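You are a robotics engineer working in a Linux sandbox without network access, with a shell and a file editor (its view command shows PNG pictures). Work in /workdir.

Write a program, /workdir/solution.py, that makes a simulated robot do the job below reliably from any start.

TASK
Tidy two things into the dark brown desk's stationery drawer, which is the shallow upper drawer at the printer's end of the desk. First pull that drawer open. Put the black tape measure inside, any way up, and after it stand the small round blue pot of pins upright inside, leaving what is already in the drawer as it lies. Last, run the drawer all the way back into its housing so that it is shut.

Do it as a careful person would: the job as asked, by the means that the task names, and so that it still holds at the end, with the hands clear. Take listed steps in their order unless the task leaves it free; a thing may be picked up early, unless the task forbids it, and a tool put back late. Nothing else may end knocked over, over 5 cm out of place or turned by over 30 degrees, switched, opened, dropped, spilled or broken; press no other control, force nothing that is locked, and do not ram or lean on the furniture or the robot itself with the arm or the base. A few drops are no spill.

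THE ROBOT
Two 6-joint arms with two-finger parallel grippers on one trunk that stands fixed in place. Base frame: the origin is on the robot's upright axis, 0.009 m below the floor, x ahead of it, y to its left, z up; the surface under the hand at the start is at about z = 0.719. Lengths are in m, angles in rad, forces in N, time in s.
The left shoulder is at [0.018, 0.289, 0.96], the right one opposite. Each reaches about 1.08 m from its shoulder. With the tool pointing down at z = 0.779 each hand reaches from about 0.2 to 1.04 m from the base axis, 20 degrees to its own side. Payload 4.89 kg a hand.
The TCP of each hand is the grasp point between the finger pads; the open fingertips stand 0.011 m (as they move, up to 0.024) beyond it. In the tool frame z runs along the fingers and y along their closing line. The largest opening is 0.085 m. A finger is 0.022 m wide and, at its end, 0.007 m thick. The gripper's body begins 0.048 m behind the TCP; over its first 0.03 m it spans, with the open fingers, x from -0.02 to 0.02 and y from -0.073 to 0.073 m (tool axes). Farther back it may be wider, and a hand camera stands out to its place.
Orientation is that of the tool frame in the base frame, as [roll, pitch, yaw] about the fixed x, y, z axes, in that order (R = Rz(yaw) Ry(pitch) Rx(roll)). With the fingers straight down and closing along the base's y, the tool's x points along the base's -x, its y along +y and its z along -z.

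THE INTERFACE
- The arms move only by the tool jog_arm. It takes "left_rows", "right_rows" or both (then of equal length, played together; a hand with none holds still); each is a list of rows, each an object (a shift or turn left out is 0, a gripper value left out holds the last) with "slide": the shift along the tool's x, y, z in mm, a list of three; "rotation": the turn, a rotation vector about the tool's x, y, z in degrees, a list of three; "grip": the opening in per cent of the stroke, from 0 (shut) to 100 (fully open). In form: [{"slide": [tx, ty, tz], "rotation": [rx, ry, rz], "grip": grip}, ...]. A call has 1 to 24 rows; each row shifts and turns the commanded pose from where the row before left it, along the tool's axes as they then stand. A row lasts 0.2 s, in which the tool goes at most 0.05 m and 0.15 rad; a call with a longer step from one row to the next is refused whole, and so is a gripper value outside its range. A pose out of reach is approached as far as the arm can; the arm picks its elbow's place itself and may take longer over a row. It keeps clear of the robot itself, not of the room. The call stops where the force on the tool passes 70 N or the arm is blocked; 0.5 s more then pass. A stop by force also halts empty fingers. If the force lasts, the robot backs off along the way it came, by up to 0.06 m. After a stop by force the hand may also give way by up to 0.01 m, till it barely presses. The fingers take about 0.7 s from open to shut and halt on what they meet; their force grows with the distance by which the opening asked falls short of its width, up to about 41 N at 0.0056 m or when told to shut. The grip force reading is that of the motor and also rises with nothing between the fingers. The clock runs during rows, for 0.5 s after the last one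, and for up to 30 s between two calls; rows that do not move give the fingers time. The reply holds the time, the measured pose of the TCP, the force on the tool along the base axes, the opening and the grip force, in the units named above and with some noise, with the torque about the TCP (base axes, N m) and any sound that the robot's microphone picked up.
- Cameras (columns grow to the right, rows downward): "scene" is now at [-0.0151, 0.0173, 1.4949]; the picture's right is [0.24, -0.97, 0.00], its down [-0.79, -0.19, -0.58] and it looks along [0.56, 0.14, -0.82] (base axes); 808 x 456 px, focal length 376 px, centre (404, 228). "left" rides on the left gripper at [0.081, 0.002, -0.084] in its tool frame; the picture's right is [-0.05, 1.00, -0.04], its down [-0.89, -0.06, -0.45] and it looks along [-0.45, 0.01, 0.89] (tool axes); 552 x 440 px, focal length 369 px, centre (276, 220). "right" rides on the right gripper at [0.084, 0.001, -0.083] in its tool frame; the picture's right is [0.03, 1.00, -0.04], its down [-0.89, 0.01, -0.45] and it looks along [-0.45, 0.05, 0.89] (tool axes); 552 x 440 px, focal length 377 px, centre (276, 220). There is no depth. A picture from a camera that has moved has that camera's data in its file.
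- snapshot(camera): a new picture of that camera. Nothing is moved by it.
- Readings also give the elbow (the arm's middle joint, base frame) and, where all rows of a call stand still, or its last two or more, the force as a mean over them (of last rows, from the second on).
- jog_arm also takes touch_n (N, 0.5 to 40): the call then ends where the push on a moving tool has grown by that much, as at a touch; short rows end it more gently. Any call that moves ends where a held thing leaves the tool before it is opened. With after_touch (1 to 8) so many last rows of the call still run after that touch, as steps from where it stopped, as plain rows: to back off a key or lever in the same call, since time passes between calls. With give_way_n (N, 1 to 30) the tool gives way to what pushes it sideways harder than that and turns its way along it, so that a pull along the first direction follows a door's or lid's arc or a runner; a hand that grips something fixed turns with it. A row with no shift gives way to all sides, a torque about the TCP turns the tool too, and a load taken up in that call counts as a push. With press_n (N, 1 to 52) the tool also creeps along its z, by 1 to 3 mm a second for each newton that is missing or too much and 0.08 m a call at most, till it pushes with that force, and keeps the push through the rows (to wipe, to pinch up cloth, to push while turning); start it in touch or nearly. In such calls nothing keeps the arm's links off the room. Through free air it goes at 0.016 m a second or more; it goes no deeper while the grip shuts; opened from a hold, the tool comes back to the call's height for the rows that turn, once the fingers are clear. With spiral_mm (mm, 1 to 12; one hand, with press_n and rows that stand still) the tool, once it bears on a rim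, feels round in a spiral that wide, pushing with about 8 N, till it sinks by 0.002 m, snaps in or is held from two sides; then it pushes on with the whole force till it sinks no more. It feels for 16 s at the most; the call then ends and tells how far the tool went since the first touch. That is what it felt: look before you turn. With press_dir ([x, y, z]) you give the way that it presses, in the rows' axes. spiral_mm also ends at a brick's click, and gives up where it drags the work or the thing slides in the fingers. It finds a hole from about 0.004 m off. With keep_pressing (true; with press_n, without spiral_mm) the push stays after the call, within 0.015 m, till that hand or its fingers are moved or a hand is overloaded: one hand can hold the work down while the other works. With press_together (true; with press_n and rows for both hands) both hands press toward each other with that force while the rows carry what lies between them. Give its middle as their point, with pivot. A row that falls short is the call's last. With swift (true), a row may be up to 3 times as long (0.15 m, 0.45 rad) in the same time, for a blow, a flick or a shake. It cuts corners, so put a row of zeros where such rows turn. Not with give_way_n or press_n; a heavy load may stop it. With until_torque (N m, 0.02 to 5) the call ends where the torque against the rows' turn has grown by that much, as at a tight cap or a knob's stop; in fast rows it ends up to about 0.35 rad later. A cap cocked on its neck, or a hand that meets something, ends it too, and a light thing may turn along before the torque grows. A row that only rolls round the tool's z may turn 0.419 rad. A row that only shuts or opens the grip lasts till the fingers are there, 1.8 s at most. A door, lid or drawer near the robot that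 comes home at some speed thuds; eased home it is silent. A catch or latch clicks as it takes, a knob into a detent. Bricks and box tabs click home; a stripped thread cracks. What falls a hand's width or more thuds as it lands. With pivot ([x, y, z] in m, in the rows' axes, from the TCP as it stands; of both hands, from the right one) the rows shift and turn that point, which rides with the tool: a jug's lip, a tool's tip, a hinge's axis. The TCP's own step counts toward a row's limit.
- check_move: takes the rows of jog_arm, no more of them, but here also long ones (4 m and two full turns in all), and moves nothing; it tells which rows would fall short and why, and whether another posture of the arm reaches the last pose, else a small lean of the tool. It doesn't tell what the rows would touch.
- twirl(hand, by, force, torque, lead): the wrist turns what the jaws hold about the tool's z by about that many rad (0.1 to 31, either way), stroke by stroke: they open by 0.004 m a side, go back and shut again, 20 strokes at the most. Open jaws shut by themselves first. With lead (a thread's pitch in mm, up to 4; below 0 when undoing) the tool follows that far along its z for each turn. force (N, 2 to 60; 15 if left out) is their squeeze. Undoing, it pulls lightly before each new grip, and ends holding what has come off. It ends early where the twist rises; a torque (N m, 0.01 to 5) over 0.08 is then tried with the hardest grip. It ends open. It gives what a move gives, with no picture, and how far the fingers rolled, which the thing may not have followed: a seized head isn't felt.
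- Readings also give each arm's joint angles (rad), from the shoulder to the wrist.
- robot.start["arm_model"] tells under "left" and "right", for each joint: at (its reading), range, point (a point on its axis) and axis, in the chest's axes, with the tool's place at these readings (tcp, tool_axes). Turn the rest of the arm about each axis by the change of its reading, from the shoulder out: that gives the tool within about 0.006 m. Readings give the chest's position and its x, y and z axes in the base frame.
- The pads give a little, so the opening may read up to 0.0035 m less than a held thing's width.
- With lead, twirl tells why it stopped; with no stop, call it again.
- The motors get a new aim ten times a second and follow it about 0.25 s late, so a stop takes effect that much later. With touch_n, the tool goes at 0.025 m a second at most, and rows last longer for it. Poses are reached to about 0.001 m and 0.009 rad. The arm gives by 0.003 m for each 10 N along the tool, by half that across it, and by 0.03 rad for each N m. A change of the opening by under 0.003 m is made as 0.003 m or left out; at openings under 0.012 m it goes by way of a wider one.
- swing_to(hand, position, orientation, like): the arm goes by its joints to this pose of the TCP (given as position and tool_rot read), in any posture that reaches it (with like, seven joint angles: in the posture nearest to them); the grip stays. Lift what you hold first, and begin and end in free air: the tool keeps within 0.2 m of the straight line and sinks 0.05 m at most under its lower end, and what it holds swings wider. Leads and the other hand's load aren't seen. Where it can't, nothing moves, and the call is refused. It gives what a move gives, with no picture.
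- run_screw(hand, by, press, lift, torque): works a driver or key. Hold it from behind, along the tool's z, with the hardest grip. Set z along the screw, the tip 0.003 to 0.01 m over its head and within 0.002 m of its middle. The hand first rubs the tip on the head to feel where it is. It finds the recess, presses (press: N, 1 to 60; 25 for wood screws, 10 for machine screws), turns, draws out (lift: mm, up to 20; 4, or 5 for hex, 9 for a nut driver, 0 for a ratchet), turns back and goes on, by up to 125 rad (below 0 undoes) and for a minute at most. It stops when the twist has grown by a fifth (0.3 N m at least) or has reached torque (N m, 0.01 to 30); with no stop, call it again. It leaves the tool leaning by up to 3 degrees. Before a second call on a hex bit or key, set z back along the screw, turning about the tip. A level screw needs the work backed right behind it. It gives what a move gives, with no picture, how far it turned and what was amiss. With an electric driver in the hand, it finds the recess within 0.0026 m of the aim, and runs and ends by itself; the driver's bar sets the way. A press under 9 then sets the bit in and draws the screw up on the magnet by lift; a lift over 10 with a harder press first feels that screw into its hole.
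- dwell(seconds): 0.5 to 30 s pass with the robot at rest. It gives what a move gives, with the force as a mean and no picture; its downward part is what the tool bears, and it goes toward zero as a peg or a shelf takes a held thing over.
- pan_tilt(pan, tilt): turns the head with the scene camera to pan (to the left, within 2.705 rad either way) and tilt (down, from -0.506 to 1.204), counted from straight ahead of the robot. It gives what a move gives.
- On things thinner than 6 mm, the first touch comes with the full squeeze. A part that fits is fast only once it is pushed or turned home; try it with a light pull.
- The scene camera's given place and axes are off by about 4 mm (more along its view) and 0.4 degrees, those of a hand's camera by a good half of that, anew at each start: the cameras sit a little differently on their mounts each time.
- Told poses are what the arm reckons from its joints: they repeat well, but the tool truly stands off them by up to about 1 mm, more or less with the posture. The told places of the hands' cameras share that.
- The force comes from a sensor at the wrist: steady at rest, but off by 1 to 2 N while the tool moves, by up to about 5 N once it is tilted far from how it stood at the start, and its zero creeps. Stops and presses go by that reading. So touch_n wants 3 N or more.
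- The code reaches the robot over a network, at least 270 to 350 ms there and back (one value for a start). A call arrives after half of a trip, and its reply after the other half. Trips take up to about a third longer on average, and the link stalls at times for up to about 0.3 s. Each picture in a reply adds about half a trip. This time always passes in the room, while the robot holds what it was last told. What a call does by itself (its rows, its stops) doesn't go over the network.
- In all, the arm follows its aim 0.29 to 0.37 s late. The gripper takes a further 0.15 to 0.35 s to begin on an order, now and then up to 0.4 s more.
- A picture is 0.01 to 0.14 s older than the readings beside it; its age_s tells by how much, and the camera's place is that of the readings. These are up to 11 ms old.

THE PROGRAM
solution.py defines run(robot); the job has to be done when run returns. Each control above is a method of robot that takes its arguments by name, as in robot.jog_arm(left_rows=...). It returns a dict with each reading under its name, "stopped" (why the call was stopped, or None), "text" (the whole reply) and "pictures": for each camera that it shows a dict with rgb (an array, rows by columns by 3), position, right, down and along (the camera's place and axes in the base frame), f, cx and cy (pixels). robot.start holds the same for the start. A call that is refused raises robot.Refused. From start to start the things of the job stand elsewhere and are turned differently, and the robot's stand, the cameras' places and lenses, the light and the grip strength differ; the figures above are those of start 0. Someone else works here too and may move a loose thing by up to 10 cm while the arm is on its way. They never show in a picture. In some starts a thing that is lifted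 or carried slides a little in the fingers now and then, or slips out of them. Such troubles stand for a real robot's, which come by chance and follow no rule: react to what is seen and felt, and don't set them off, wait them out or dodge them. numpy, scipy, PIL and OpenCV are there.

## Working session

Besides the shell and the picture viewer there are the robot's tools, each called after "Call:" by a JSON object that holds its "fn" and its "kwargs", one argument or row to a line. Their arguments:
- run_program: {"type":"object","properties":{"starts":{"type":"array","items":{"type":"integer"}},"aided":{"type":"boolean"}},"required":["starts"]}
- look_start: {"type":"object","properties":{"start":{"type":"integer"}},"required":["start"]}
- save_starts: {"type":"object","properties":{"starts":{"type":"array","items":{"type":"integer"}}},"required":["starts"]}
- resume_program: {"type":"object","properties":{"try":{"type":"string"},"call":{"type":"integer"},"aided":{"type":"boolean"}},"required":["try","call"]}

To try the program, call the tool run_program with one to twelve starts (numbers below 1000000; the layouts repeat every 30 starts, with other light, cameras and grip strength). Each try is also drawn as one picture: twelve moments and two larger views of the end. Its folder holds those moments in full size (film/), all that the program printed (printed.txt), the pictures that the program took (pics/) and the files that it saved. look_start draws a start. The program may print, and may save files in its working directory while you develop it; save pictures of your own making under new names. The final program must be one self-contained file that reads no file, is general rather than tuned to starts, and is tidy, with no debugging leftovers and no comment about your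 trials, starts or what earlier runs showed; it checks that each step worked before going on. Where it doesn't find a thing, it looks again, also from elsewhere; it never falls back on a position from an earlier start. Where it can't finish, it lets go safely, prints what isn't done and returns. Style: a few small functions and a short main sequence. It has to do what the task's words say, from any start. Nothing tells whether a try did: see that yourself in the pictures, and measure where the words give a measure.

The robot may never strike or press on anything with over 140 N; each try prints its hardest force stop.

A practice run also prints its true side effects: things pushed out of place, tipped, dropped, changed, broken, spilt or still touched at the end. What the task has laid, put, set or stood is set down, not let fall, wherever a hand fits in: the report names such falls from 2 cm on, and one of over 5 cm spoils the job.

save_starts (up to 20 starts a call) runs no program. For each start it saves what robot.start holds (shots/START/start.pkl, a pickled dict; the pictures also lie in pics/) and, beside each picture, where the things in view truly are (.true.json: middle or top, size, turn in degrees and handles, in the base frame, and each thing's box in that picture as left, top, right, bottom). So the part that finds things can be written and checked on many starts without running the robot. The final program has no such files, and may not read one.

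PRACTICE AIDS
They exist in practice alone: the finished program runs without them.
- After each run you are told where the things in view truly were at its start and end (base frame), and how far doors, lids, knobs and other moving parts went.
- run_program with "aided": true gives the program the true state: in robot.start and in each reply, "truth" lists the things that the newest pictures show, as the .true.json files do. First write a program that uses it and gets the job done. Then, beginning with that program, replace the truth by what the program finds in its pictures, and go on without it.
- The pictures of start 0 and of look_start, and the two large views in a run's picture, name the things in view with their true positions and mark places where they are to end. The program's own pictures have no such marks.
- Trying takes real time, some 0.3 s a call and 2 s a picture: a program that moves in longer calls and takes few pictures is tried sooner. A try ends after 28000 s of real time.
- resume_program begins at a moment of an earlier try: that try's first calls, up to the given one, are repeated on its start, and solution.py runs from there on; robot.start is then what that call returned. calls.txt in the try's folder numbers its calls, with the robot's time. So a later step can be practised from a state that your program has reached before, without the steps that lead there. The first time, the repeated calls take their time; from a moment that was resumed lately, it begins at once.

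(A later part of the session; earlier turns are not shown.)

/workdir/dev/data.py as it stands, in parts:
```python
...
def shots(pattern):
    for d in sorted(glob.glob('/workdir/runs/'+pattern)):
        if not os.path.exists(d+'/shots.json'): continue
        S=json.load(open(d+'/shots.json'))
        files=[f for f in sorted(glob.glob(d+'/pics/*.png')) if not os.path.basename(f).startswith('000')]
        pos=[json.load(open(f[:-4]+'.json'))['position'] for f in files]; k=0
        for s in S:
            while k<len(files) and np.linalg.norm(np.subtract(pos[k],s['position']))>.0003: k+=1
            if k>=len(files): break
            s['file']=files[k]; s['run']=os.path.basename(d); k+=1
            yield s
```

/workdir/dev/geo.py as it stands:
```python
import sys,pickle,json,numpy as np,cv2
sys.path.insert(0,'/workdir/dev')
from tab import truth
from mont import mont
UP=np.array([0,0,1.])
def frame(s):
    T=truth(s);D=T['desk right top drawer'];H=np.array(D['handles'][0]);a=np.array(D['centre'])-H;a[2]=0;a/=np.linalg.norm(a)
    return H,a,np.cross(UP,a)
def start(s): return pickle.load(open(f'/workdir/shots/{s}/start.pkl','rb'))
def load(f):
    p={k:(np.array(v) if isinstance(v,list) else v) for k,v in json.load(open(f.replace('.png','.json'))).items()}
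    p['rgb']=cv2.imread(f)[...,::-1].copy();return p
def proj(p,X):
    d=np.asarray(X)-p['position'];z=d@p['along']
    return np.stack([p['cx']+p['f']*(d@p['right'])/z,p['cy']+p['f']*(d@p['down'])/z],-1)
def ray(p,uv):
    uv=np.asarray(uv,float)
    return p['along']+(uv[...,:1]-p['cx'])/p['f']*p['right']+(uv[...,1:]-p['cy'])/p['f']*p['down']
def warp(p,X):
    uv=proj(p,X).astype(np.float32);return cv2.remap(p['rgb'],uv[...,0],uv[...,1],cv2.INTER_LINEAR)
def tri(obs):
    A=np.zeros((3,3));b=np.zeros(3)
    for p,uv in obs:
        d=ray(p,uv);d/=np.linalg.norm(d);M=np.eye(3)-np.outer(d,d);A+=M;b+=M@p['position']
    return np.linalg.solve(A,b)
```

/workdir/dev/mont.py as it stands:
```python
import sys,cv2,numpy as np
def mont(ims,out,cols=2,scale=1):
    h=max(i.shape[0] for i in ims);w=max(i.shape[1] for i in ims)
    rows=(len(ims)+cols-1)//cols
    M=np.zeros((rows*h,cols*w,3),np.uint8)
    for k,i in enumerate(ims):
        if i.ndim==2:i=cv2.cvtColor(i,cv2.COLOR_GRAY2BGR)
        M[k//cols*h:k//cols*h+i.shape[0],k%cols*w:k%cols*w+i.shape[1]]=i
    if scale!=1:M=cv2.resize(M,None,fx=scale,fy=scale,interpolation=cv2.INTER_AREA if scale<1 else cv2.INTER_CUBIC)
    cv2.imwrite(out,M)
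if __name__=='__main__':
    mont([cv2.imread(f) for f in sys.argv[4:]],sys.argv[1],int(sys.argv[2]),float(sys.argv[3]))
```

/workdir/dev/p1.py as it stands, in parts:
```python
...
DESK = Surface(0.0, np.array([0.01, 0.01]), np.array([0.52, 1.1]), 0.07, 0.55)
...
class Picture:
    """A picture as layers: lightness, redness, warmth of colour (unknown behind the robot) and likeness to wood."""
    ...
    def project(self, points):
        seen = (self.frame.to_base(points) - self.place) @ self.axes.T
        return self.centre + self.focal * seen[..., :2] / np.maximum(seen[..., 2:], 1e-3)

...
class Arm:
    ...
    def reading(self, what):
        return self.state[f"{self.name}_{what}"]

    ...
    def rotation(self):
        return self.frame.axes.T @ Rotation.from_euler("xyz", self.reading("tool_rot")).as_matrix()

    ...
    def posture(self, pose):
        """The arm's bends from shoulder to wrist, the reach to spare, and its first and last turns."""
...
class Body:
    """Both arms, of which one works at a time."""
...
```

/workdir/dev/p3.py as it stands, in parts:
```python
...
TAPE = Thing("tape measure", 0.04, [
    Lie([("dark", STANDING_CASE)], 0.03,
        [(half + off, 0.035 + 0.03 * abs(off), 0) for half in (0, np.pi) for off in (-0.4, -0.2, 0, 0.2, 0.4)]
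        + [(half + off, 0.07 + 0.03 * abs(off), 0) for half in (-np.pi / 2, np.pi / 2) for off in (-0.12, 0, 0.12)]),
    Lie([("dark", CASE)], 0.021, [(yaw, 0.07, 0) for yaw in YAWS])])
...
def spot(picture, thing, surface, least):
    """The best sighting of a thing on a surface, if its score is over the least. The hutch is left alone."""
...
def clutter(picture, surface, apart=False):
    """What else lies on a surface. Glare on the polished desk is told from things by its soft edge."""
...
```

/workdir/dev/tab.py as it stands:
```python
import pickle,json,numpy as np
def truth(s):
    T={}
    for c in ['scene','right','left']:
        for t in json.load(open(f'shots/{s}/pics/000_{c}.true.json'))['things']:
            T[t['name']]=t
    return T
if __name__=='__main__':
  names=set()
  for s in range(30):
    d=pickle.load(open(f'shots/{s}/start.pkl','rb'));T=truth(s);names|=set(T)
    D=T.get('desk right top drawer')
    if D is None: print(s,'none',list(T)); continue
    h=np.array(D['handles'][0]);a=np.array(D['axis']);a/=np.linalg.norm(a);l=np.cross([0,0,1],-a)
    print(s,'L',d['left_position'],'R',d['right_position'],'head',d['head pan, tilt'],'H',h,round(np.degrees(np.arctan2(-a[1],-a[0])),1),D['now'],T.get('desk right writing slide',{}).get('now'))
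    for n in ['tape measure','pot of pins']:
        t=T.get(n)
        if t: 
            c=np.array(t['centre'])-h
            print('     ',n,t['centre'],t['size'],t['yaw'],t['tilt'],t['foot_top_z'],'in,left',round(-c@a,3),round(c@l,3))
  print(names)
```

```bash
cd /workdir && grep -v snap runs/014_start33/log.txt | cut -c1-150 | sed -n '1,12p;28,46p'; echo; grep -v snap runs/014_start2/log.txt | cut -c1-150 | sed -n '20,32p'; ls runs/014_start33; sed -n 30,36p runs/014_start33/calls.txt | cut -c1-200
```

```text
  4.8 r move<park<park 20 p[0.3518, -0.1776, 1.4311] F[-0.1, -0.6, -0.3] w0.0852 g0.1  
  9.2 l move<park<park 17 p[0.3901, 0.6071, 1.4301] F[-0.5, -0.3, 0.4] w0.0852 g0.0  
  11.6 r look_round<find_desk 0 p[0.3522, -0.1773, 1.4309] F[-0.5, -0.3, -1.0] w0.0852 g0.1  
## rough [ 0.577  0.104 -0.262] 0 err [-0.082  0.049 -0.002 -8.743]
  18.5 l move<look_down_at<find_desk 24 p[0.74, 0.232, 1.0797] F[-0.5, 0.4, 0.1] w0.0852 g0.0  
## rough [ 0.163 -0.21   0.314] 0 err [ 0.047 -0.183 -0.002  9.257]
## exact [ 0.087 -0.031  0.157] 0.82 err [-0.     0.005 -0.002  0.243]
  21.6 l move<look_down_at<find_desk 6 p[0.7886, 0.21, 1.0787] F[-0.8, -1.7, 0.1] w0.0852 g0.2  
## rough [ 0.145 -0.253  0.419] 0 err [ 0.146 -0.248 -0.002 24.243]
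## exact [-0.    -0.001 -0.005] 0.8 err [-0.001  0.003 -0.002 -0.048]
  28.2 l move<park<use 24 p[0.3921, 0.6076, 1.4264] F[-0.8, -0.1, -0.3] w0.0852 g0.0  
  29.4 l move<park<use 1 p[0.3898, 0.6094, 1.4282] F[0.9, -0.1, 0.5] w0.0852 g0.0  
  65.1 r move<look_down_at<open_drawer 18 p[0.3675, 0.3108, 0.6277] F[1.8, -0.2, -1.6] w0.0852 g0.1  
  66.8 r move<rise<look_down_at 8 p[0.3675, 0.3108, 0.6277] F[2.3, -0.3, -1.5] w0.0852 g0.0  
  68.2 r move<look_down_at<search 24 p[0.3675, 0.3108, 0.6277] F[1.8, -0.1, -1.4] w0.0852 g0.1  
  69.3 r move<look_down_at<search 6 p[0.3675, 0.3108, 0.6277] F[1.9, -0.1, -1.4] w0.0852 g0.0  
## spot tape measure desk None true [0.311 0.686 0.031] yaw -144.0 tilt 1 err 
  71.0 r move<rise<look_down_at 8 p[0.3675, 0.3108, 0.6277] F[1.8, 0.0, -1.4] w0.0852 g0.0  
  72.2 r move<rise<park 8 p[0.3675, 0.3108, 0.6277] F[1.6, 0.3, -1.6] w0.0852 g0.0  
  73.5 r move<park<use 24 p[0.3675, 0.3108, 0.6277] F[1.7, 0.2, -1.4] w0.0852 g0.0  
  74.7 r move<park<use 12 p[0.3675, 0.3108, 0.6277] F[1.9, 0.3, -1.5] w0.0852 g0.1  
  80.4 l move<look_down_at<search 24 p[0.835, 0.5471, 1.1131] F[0.1, 0.0, -0.2] w0.0852 g0.1  
  82.9 l move<look_down_at<search 8 p[0.9172, 0.5353, 1.0536] F[0.4, 1.0, 0.0] w0.0852 g0.2  
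## spot tape measure desk (0.9, 0, array([0.313, 0.686, 0.826])) true [0.311 0.686 0.031] yaw -144.0 tilt 1 err [ 2.33  -0.714]
  85.7 r move<rise<look_down_at 8 p[0.3665, 0.3109, 0.7374] F[1.2, -0.4, -1.5] w0.0852 g0.0  
  86.9 l move<look_down_at<search 9 p[0.9171, 0.5361, 1.0537] F[0.3, 0.9, -0.1] w0.0852 g0.1  
## spot tape measure desk (0.89, 0, array([0.313, 0.685, 0.826])) true [0.311 0.686 0.031] yaw -144.0 tilt 1 err [ 2.326 -0.914]
  92.9 l move<put_away 24 p[0.9181, 0.5361, 1.0528] F[-0.1, 1.3, 0.0] w0.0852 g0.1  
  94.0 l move<put_away 9 p[0.9181, 0.5361, 1.0529] F[-0.2, 1.2, -0.1] w0.0852 g0.2  
## spot tape measure desk (0.89, 0, array([0.313, 0.685, 0.786])) true [0.311 0.686 0.031] yaw -144.0 tilt 1 err [ 2.727 -1.392]
  96.6 l grip<take<put_away 1 p[0.9181, 0.5361, 1.0529] F[-0.2, 1.2, -0.1] w0.0691 g0.2  

  54.6 r move<look_down_at<search 15 p[0.8539, -0.4233, 1.0488] F[0.1, -0.1, -0.8] w0.0851 g0.0  
## spot tape measure desk None true [0.38  0.314 0.036] yaw -85.0 tilt 1 err 
  59.1 r move<look_down_at<search 14 p[1.0077, -0.2562, 1.0357] F[0.1, -0.9, -0.7] w0.0851 g0.0  
## spot tape measure desk None true [0.38  0.314 0.036] yaw -85.0 tilt 1 err 
  64.3 r move<look_down_at<search 17 p[0.5796, -0.1342, 1.048] F[0.5, -0.3, 0.4] w0.0851 g0.1  
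## spot tape measure drawer None true [0.38  0.314 0.036] yaw -85.0 tilt 1 err 
  69.8 r move<look_down_at<search 19 p[0.795, -0.5722, 1.0498] F[0.2, -0.1, -0.5] w0.0851 g0.0  
## spot tape measure desk (0.64, 0, array([0.38 , 0.324, 2.485])) true [0.38  0.314 0.036] yaw -85.0 tilt 1 err [0.539 9.413]
  73.5 r move<look_down_at<search 10 p[0.9615, -0.4662, 0.874] F[0.3, -0.2, 0.0] w0.0851 g0.1  
## spot tape measure desk (0.94, 0, array([0.381, 0.319, 2.537])) true [0.38  0.314 0.036] yaw -85.0 tilt 1 err [1.03  4.795]
  80.2 r move<put_away 24 p[0.984, -0.4624, 0.8497] F[0.3, -0.2, 0.0] w0.0851 g0.0  
  81.7 r move<put_away 3 p[0.9857, -0.4629, 0.8486] F[-0.6, 0.1, 0.5] w0.0851 g0.1  
## spot tape measure desk (0.94, 0, array([0.378, 0.317, 2.573])) true [0.38  0.314 0.036] yaw -85.0 tilt 1 err [-2.302  2.868]
calls.txt
film
film.png
frames.pkl
log.txt
pics
printed.txt
shots.json
solution.py
30 65.1 s jog_arm
31 65.4 s snapshot
32 66.8 s jog_arm
33 68.2 s jog_arm
34 69.3 s jog_arm
35 69.7 s snapshot
36 71.0 s jog_arm
```

View /workdir/runs/014_start33/film.png

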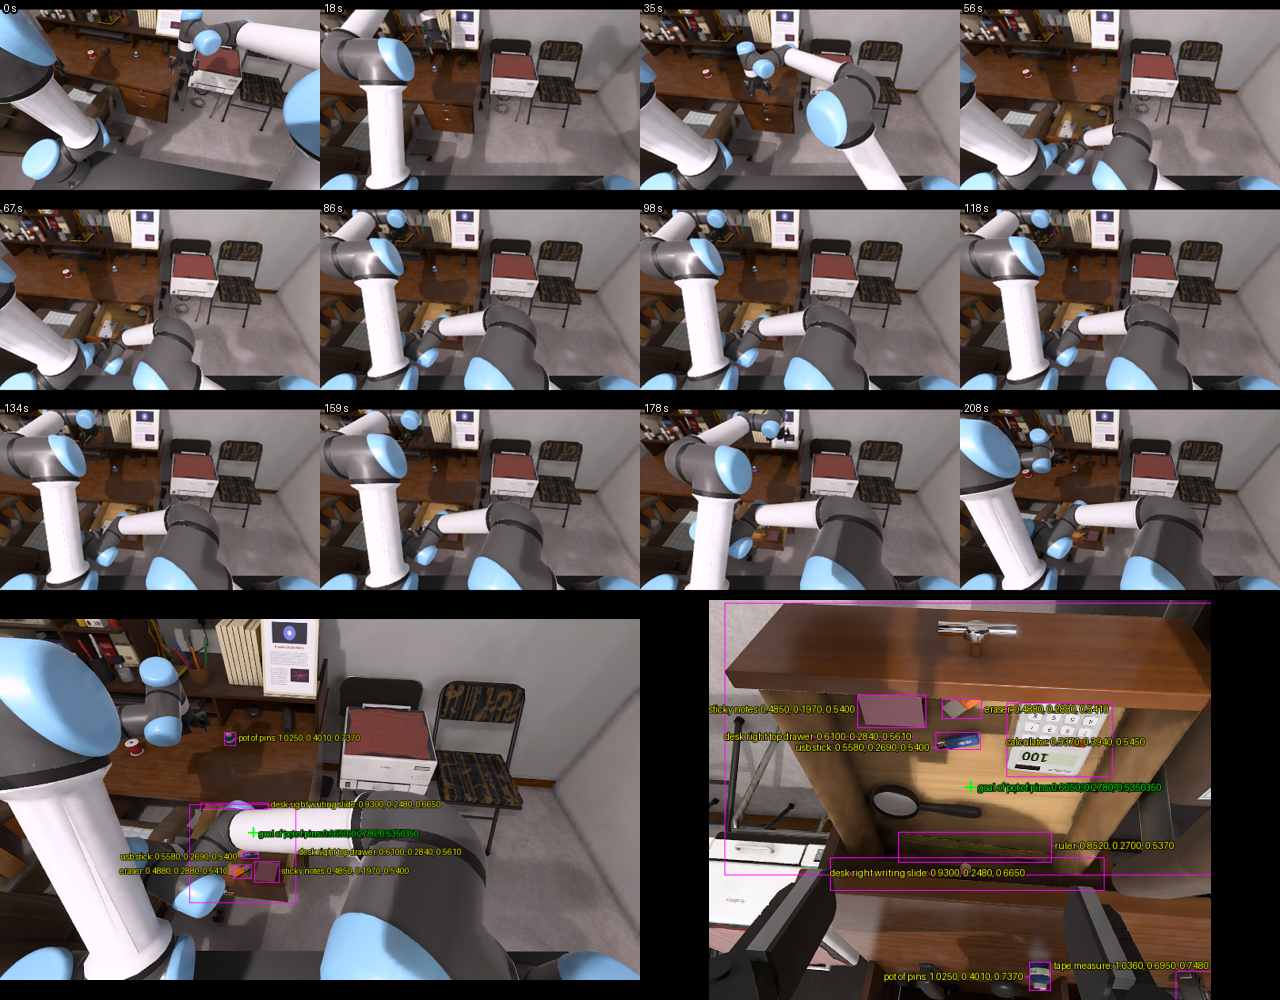

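```bash
cd /workdir && grep -v snap runs/014_start33/log.txt | cut -c1-150 | sed -n '21,28p'; sed -n 24,29p runs/014_start33/calls.txt; grep -n "73.5\|80.2\|81.7" runs/014_start2/calls.txt; cat > solution.py <<'E'
import numpy as np
from scipy.spatial.transform import Rotation
def run(robot):
    s=robot.start
    print(s['text'][:1500]); print([k for k in s if not k.startswith(('left','right'))])
    R=Rotation.from_euler('xyz',s['right_tool_rot']).as_matrix()
    print(robot.check_move(right_rows=[{'slide':(np.array([0,0,30.])@R).tolist()}]*3)['text'][:700])
E
```

```text
  51.3 r grip<take_bar<run_drawer 1 p[0.6693, 0.2777, 0.6085] F[-0.9, -10.7, 1.8] w0.0696 g38.8  
  55.8 r move<run_drawer<open_drawer 20 p[0.3766, 0.3106, 0.6093] F[13.7, 2.2, -1.4] w0.0696 g38.9  
  58.6 r grip<release_bar<open_drawer 1 p[0.3763, 0.3106, 0.6095] F[1.2, 0.3, -2.4] w0.0852 g0.1  
  59.9 r move<release_bar<open_drawer 2 p[0.3662, 0.311, 0.6269] F[1.8, 0.5, -1.4] w0.0852 g0.1  
  61.0 r move<rise<look_down_at 8 p[0.3661, 0.311, 0.6268] F[2.0, 0.8, -1.7] w0.0852 g0.1  
  62.2 r move<look_down_at<open_drawer 15 p[0.3672, 0.3108, 0.6276] F[1.7, 0.2, -1.5] w0.0852 g0.0  
  63.9 r move<rise<look_down_at 8 p[0.3675, 0.3108, 0.6277] F[1.9, -0.1, -1.4] w0.0852 g0.0  
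  65.1 r move<look_down_at<open_drawer 18 p[0.3675, 0.3108, 0.6277] F[1.8, -0.2, -1.6] w0.0852 g0.1  
24 58.6 s jog_arm
25 59.9 s jog_arm
26 61.0 s jog_arm
27 62.2 s jog_arm
28 62.5 s snapshot
29 63.9 s jog_arm
32:32 73.5 s jog_arm
34:34 80.2 s jog_arm
35:35 81.7 s jog_arm
```

```bash
cd /workdir && cat > solution.py <<'E'
def run(robot):
    s=robot.start
    print([l[:400] for l in s['text'].split('\n') if not l.startswith(('left','right','chest','head','time')) or 'joint' in l or 'elbow' in l], s.get('stopped'))
E
```

```text
(no output)
```

Call:
{"fn": "resume_program", "kwargs": {
  "try": "014_start33",
  "call": 26
}}

```text
start 33: the program ran to its end; ended at 61 s after 0 calls; force stops 0; side effects: none; picture: runs/015_start33/film.png
truly, at the start (base frame, m): desk right top drawer middle [0.9, 0.252, 0.561], slid to 0.0 (shut 0.0, open 0.38); tape measure middle [1.036, 0.695, 0.748], turned -144.0 degrees; pot of pins middle [1.025, 0.401, 0.737], turned -44.0 degrees; office chair seat middle [0.272, 0.845, 0.748], turned to -0.0 degrees (shut 0.0, open 360.0)
truly, at the end (base frame, m): desk right top drawer middle [0.61, 0.284, 0.561], slid to 0.2921 (shut 0.0, open 0.38); tape measure middle [1.036, 0.695, 0.748], turned -144.0 degrees; inside of the desk right top drawer top [0.665, 0.278, 0.535], turned -96.0 degrees; pot of pins middle [1.025, 0.401, 0.737], turned -44.0 degrees; calculator middle [0.537, 0.394, 0.545], turned -100.0 degrees; usb stick middle [0.558, 0.269, 0.54], turned -79.0 degrees; magnifying glass middle [0.701, 0.199, 0.544], turned -101.0 degrees
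truly, parts that move: desk right top drawer slides from 0 (shut) to 380 (open) mm: 0 at the start, 0 to 292.1 on the way, 292.1 at the end; office chair seat turns from 0 (shut) to 360 (open) degrees: -0 at the start, -0 to -0 on the way, -0 at the end; desk right writing slide slides from 0 (shut) to 300 (open) mm: 0 at the start, 0 to 0 on the way, 0 at the end; desk right file drawer slides from 0 (shut) to 400 (open) mm: 0 at the start, 0 to 0 on the way, 0 at the end
['left_joint angles: [-0.885, -0.03, 0.0, 0.784, 0.752, 1.564, -0.367]', 'left_elbow: [0.058, 0.406, 1.3851]', 'right_joint angles: [1.145, 1.201, 0.0, 1.204, 2.564, 2.049, 1.223]', 'right_elbow: [0.217, -0.056, 1.1139]', "right joints allow a turn about the tool's z of: [1.745, -4.189]"] None
```

Call:
{"fn": "resume_program", "kwargs": {
  "try": "014_start2",
  "call": 34
}}

```text
start 2: the program ran to its end; ended at 80 s after 0 calls; force stops 0; side effects: none; picture: runs/016_start2/film.png
truly, at the start (base frame, m): desk right top drawer middle [0.84, -0.398, 0.56], slid to 0.0 (shut 0.0, open 0.38); tape measure middle [1.006, -0.464, 0.747], turned -85.0 degrees; pot of pins middle [0.884, -0.317, 0.736], turned -99.0 degrees
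truly, at the end (base frame, m): desk right top drawer middle [0.61, -0.116, 0.56], slid to 0.3641 (shut 0.0, open 0.38); tape measure middle [1.006, -0.464, 0.747], turned -85.0 degrees; inside of the desk right top drawer top [0.645, -0.159, 0.534], turned -141.0 degrees; pot of pins middle [0.884, -0.317, 0.736], turned -99.0 degrees; computer mouse middle [1.086, -0.552, 0.732], turned -162.0 degrees; stapler arm middle [1.058, -0.649, 0.754], turned to -0.0 degrees (shut 0.0, open 9.0); wire spool middle [0.996, -0.266, 0.738], turned -51.0 degrees; desk right writing slide middle [0.859, -0.421, 0.664], slid to 0.0 (shut 0.0, open 0.3); stapler middle [1.06, -0.649, 0.729], turned 173.0 degrees; copy holder middle [0.957, -0.692, 1.017], turned -141.0 degrees; felt pen middle [1.222, -0.467, 0.965], turned -171.0 degrees; felt pen middle [1.236, -0.426, 0.963], turned 129.0 degrees; pen cup middle [1.264, -0.46, 0.913], turned -51.0 degrees; felt pen middle [1.249, -0.5, 0.965], turned -111.0 degrees; felt pen middle [1.279, -0.42, 0.965], turned 69.0 degrees; felt pen middle [1.292, -0.494, 0.964], turned -51.0 degrees
truly, parts that move: desk right top drawer slides from 0 (shut) to 380 (open) mm: 0 at the start, 0 to 364.1 on the way, 364.1 at the end; desk right writing slide slides from 0 (shut) to 300 (open) mm: 0 at the start, 0 to 0 on the way, 0 at the end; desk right file drawer slides from 0 (shut) to 400 (open) mm: 0 at the start, 0 to 0 on the way, 0 at the end; stapler arm turns from 0 (shut) to 9 (open) degrees: -0 at the start, -0 to -0 on the way, -0 at the end
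['left_joint angles: [0.168, -0.035, 0.0, 0.789, 0.761, 1.571, -0.358]', 'left_elbow: [0.0439, 0.4161, 1.3851]', 'right_joint angles: [-0.213, 1.389, 0.0, 0.051, 1.461, 1.491, 1.822]', 'right_elbow: [0.4701, -0.5009, 1.0369]', 'right hand out of reach, approached as far as the arm can: row 14 (row 14: joint 3 at its end (1 is at the shoulder); short by 0.003 m and 0.052 rad)', "right joints allow a turn about the tool's z of: [1.222, -4.887]"] None
```

```bash
cd /workdir && cat > solution.py <<'E'
import numpy as np
from scipy.spatial.transform import Rotation
def run(robot):
    s=robot.start
    f=lambda t:[l[:300] for l in t.split('\n') if 'row' in l]
    print(f(s['text']),[k for k in s if 'reach' in k or 'short' in k])
    R=Rotation.from_euler('xyz',s['right_tool_rot']).as_matrix()
    for d in ([0,0,20.],[10,0,20.],[0,-10,20.]):
        print(d,robot.check_move(right_rows=[{'slide':(np.array(d)@R).tolist()}]*8)['text'][:300])
    print(robot.check_move(right_rows=[{'rotation':[0,8,0]}]*3+[{'slide':[0,0,-20]}]*8)['text'][:300])
    print(robot.check_move(right_rows=[{'rotation':[0,-8,0]}]*3+[{'slide':[0,0,-20]}]*8)['text'][:300])
    print(s['arm_model']['right']['range'] if 'arm_model' in s else '')
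E
python3 -c "
import sys; sys.path.insert(0,'dev')
import geo
print(geo.start(0)['arm_model']['right'])"
```

```text
{'at': [-0.10943, 0.26948, 0.0, 1.65719, 1.92702, 1.5708, -0.11013], 'range': [[-2.96706, 2.96706], [-1.65806, 1.95477], [0.0, 0.0], [0.03491, 2.86234], [-1.15192, 4.76475], [-2.96706, 2.96706], [-3.05433, 3.05433]], 'point': [[0.06, -0.42, 0.0], [0.0751, -0.2828, 0.0], [0.0751, -0.2828, 0.0], [0.1732, -0.4254, 0.4097], [0.5385, -0.4656, 0.2731], [0.5524, -0.3393, 0.2731], [0.6518, -0.3502, 0.1731]], 'axis': [[0.0, 0.0, 1.0], [0.1093, 0.994, 0.0], [0.0, 0.0, 0.0], [0.1093, 0.994, 0.0], [-0.1093, -0.994, 0.0], [-0.994, 0.1093, -0.0003], [0.0003, 0.0, -1.0]], 'slides': [False, False, False, False, False, False, False], 'tcp': [0.6518, -0.3502, 0.0311], 'tool_axes': [[-1.0, -0.0006, -0.0003], [-0.0006, 1.0, 0.0], [0.0003, 0.0, -1.0]]}
```

Call:
{"fn": "resume_program", "kwargs": {
  "try": "014_start33",
  "call": 26
}}

```text
start 33: the program ran to its end; ended at 63 s after 5 calls; force stops 0; side effects: none; picture: runs/017_start33/film.png
truly, at the start (base frame, m): desk right top drawer middle [0.9, 0.252, 0.561], slid to 0.0 (shut 0.0, open 0.38); tape measure middle [1.036, 0.695, 0.748], turned -144.0 degrees; pot of pins middle [1.025, 0.401, 0.737], turned -44.0 degrees; office chair seat middle [0.272, 0.845, 0.748], turned to -0.0 degrees (shut 0.0, open 360.0)
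truly, at the end (base frame, m): desk right top drawer middle [0.61, 0.284, 0.561], slid to 0.2921 (shut 0.0, open 0.38); tape measure middle [1.036, 0.695, 0.748], turned -144.0 degrees; inside of the desk right top drawer top [0.665, 0.278, 0.535], turned -96.0 degrees; pot of pins middle [1.025, 0.401, 0.737], turned -44.0 degrees; eraser middle [0.488, 0.288, 0.541], turned -55.0 degrees; sticky notes middle [0.485, 0.197, 0.54], turned -96.0 degrees; calculator middle [0.537, 0.394, 0.545], turned -100.0 degrees; usb stick middle [0.558, 0.269, 0.54], turned -79.0 degrees; magnifying glass middle [0.701, 0.199, 0.544], turned -101.0 degrees
truly, parts that move: desk right top drawer slides from 0 (shut) to 380 (open) mm: 0 at the start, 0 to 292.1 on the way, 292.1 at the end; office chair seat turns from 0 (shut) to 360 (open) degrees: -0 at the start, -0 to -0 on the way, -0 at the end
['right hand out of reach, approached as far as the arm can: row 1 (row 1: the arm would meet the other arm; short by 0.009 m and 0.0 rad)'] ['right hand out of reach, approached as far as the arm can']
[0, 0, 20.0] right hand would fall short: row 1, 2, 3, 4, 5, 6, 7, 8 (row 1: the arm would meet the other arm; short by 0.02 m and 0.0 rad; no clear posture reaches the last pose from here; it does with the tool turned by [0.035, 0.262, 0.0] rad about the base axes)
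[10, 0, 20.0] right hand would fall short: row 1, 2, 3, 4, 5, 6, 7, 8 (row 1: the arm would meet the other arm; short by 0.022 m and 0.0 rad; another posture of the arm reaches the last pose)
[0, -10, 20.0] right hand would fall short: row 1, 2, 3, 4, 5, 6, 7, 8 (row 1: the arm would meet the other arm; short by 0.022 m and 0.0 rad; no clear posture reaches the last pose from here; it does with the tool turned by [-0.14, 0.209, -0.087] rad about the base axes)
every row is in reach
right hand would fall short: row 1, 2, 3, 4, 5, 6, 7, 8, 9, 10, 11 (row 1: the arm would meet the robot's body; short by 0.0 m and 0.14 rad; no clear posture reaches the last pose from here)
[[-2.96706, 2.96706], [-1.65806, 1.95477], [0.0, 0.0], [0.03491, 2.86234], [-1.15192, 4.76475], [-2.96706, 2.96706], [-3.05433, 3.05433]]
```

```bash
cd /workdir && cat > dev/replay.py <<'E'
import sys,pickle,glob,os,json,time; sys.path.insert(0,'/workdir/dev')
import geo
from mont import mont
exec(''.join(open(f'/workdir/dev/p{i}.py').read() for i in (1,2,3,4)))
np.set_printoptions(precision=3,suppress=True,linewidth=200)
class R: pass
def pictures(run):
    """(file, Picture, body) for each picture that the program made"""
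    d='/workdir/runs/'+run; K=pickle.load(open(d+'/frames.pkl','rb')); files=sorted(glob.glob(d+'/pics/*.png'))
    files=[d+f'/pics/000_{n}.png' for n in('scene','right','left')]+[f for f in files if '/000_' not in f]
    r=R(); r.start=geo.start(0)
    for a in K[0]['arms'].values(): r.start.update(a)
    j=0
    for k in K:
        while np.linalg.norm(np.subtract(json.load(open(files[j][:-4]+'.json'))['position'],k['position']))>3e-4: j+=1
        f=files[j]; j+=1
        def make(k=k,f=f):
            b=Body(r); b.frame.origin,b.frame.axes=k['origin'],k['axes']
            for a in b.arms: a.state.update(k['arms'].get(a.name,{})); a.parked=a.name not in k['arms']
            return Picture(geo.load(f),[a for a in b.arms if a.name in k['arms']]),b
        yield f,make,k
E
cat > /tmp/v.py <<'E'
exec(open('dev/replay.py').read())
E=[]
for run in('014_start2','014_start33','014_start35','014_start88'):
    for f,make,k in pictures(run):
        if len(k['arms'])>1: continue
        p,b=make(); a=[a for a in b.arms if not a.parked][0]; q=a.reading('joint angles'); _,spare,swing,roll=a.posture(a.pose)
        true=.817-np.sqrt(.425**2+.392**2+2*.425*.392*np.cos(q[3]))
        if true<.06 and abs(a.rotation[2,1])<.01: E.append([a.name=='left',true,spare-true,q[6]-roll*(1 if a.name=='right' else -1),q[6]])
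print(np.unique(np.round(E,3),axis=0)[::2])
L=list(pictures('014_start75')); f,make,k=L[-1]; p,b=make(); seen=spot(p,TAPE,DESK,.5); print(seen.place)
im=cv2.imread(f)
for q in p.project(np.c_[seen.clutter[0].data,np.zeros(seen.clutter[0].n)]): cv2.circle(im,tuple(q.astype(int)),1,(0,255,0),-1)
ims=[im]+[cv2.imread(f) for f,_,_ in list(pictures('014_start2'))[10:12]]+[cv2.imread(f) for f,_,_ in list(pictures('014_start2'))[-7:-6]]+[cv2.imread(f) for f,_,_ in list(pictures('014_start88'))[14:16]]
mont(ims,'/tmp/a.png',3,.8)
E
python3 /tmp/v.py
```

```text
[[ 0.     0.016 -0.    -0.002 -2.044]
 [ 0.     0.018  0.    -0.002  2.527]
 [ 0.     0.024  0.001 -0.    -2.1  ]
 [ 0.     0.026  0.    -0.    -2.887]
 [ 0.     0.027  0.    -0.     2.869]
 [ 0.     0.03   0.    -0.     0.881]
 [ 0.     0.034  0.001  0.001  1.065]
 [ 0.     0.049  0.     0.     2.498]
 [ 0.     0.054  0.    -0.004 -0.182]
 [ 0.     0.057  0.    -0.001 -0.251]
 [ 1.     0.03  -0.    -0.    -1.772]
 [ 1.     0.038  0.    -0.     0.475]
 [ 1.     0.047 -0.     0.001 -1.883]
 [ 1.     0.052 -0.     0.    -2.173]]
[0.233 0.555 2.354]
```

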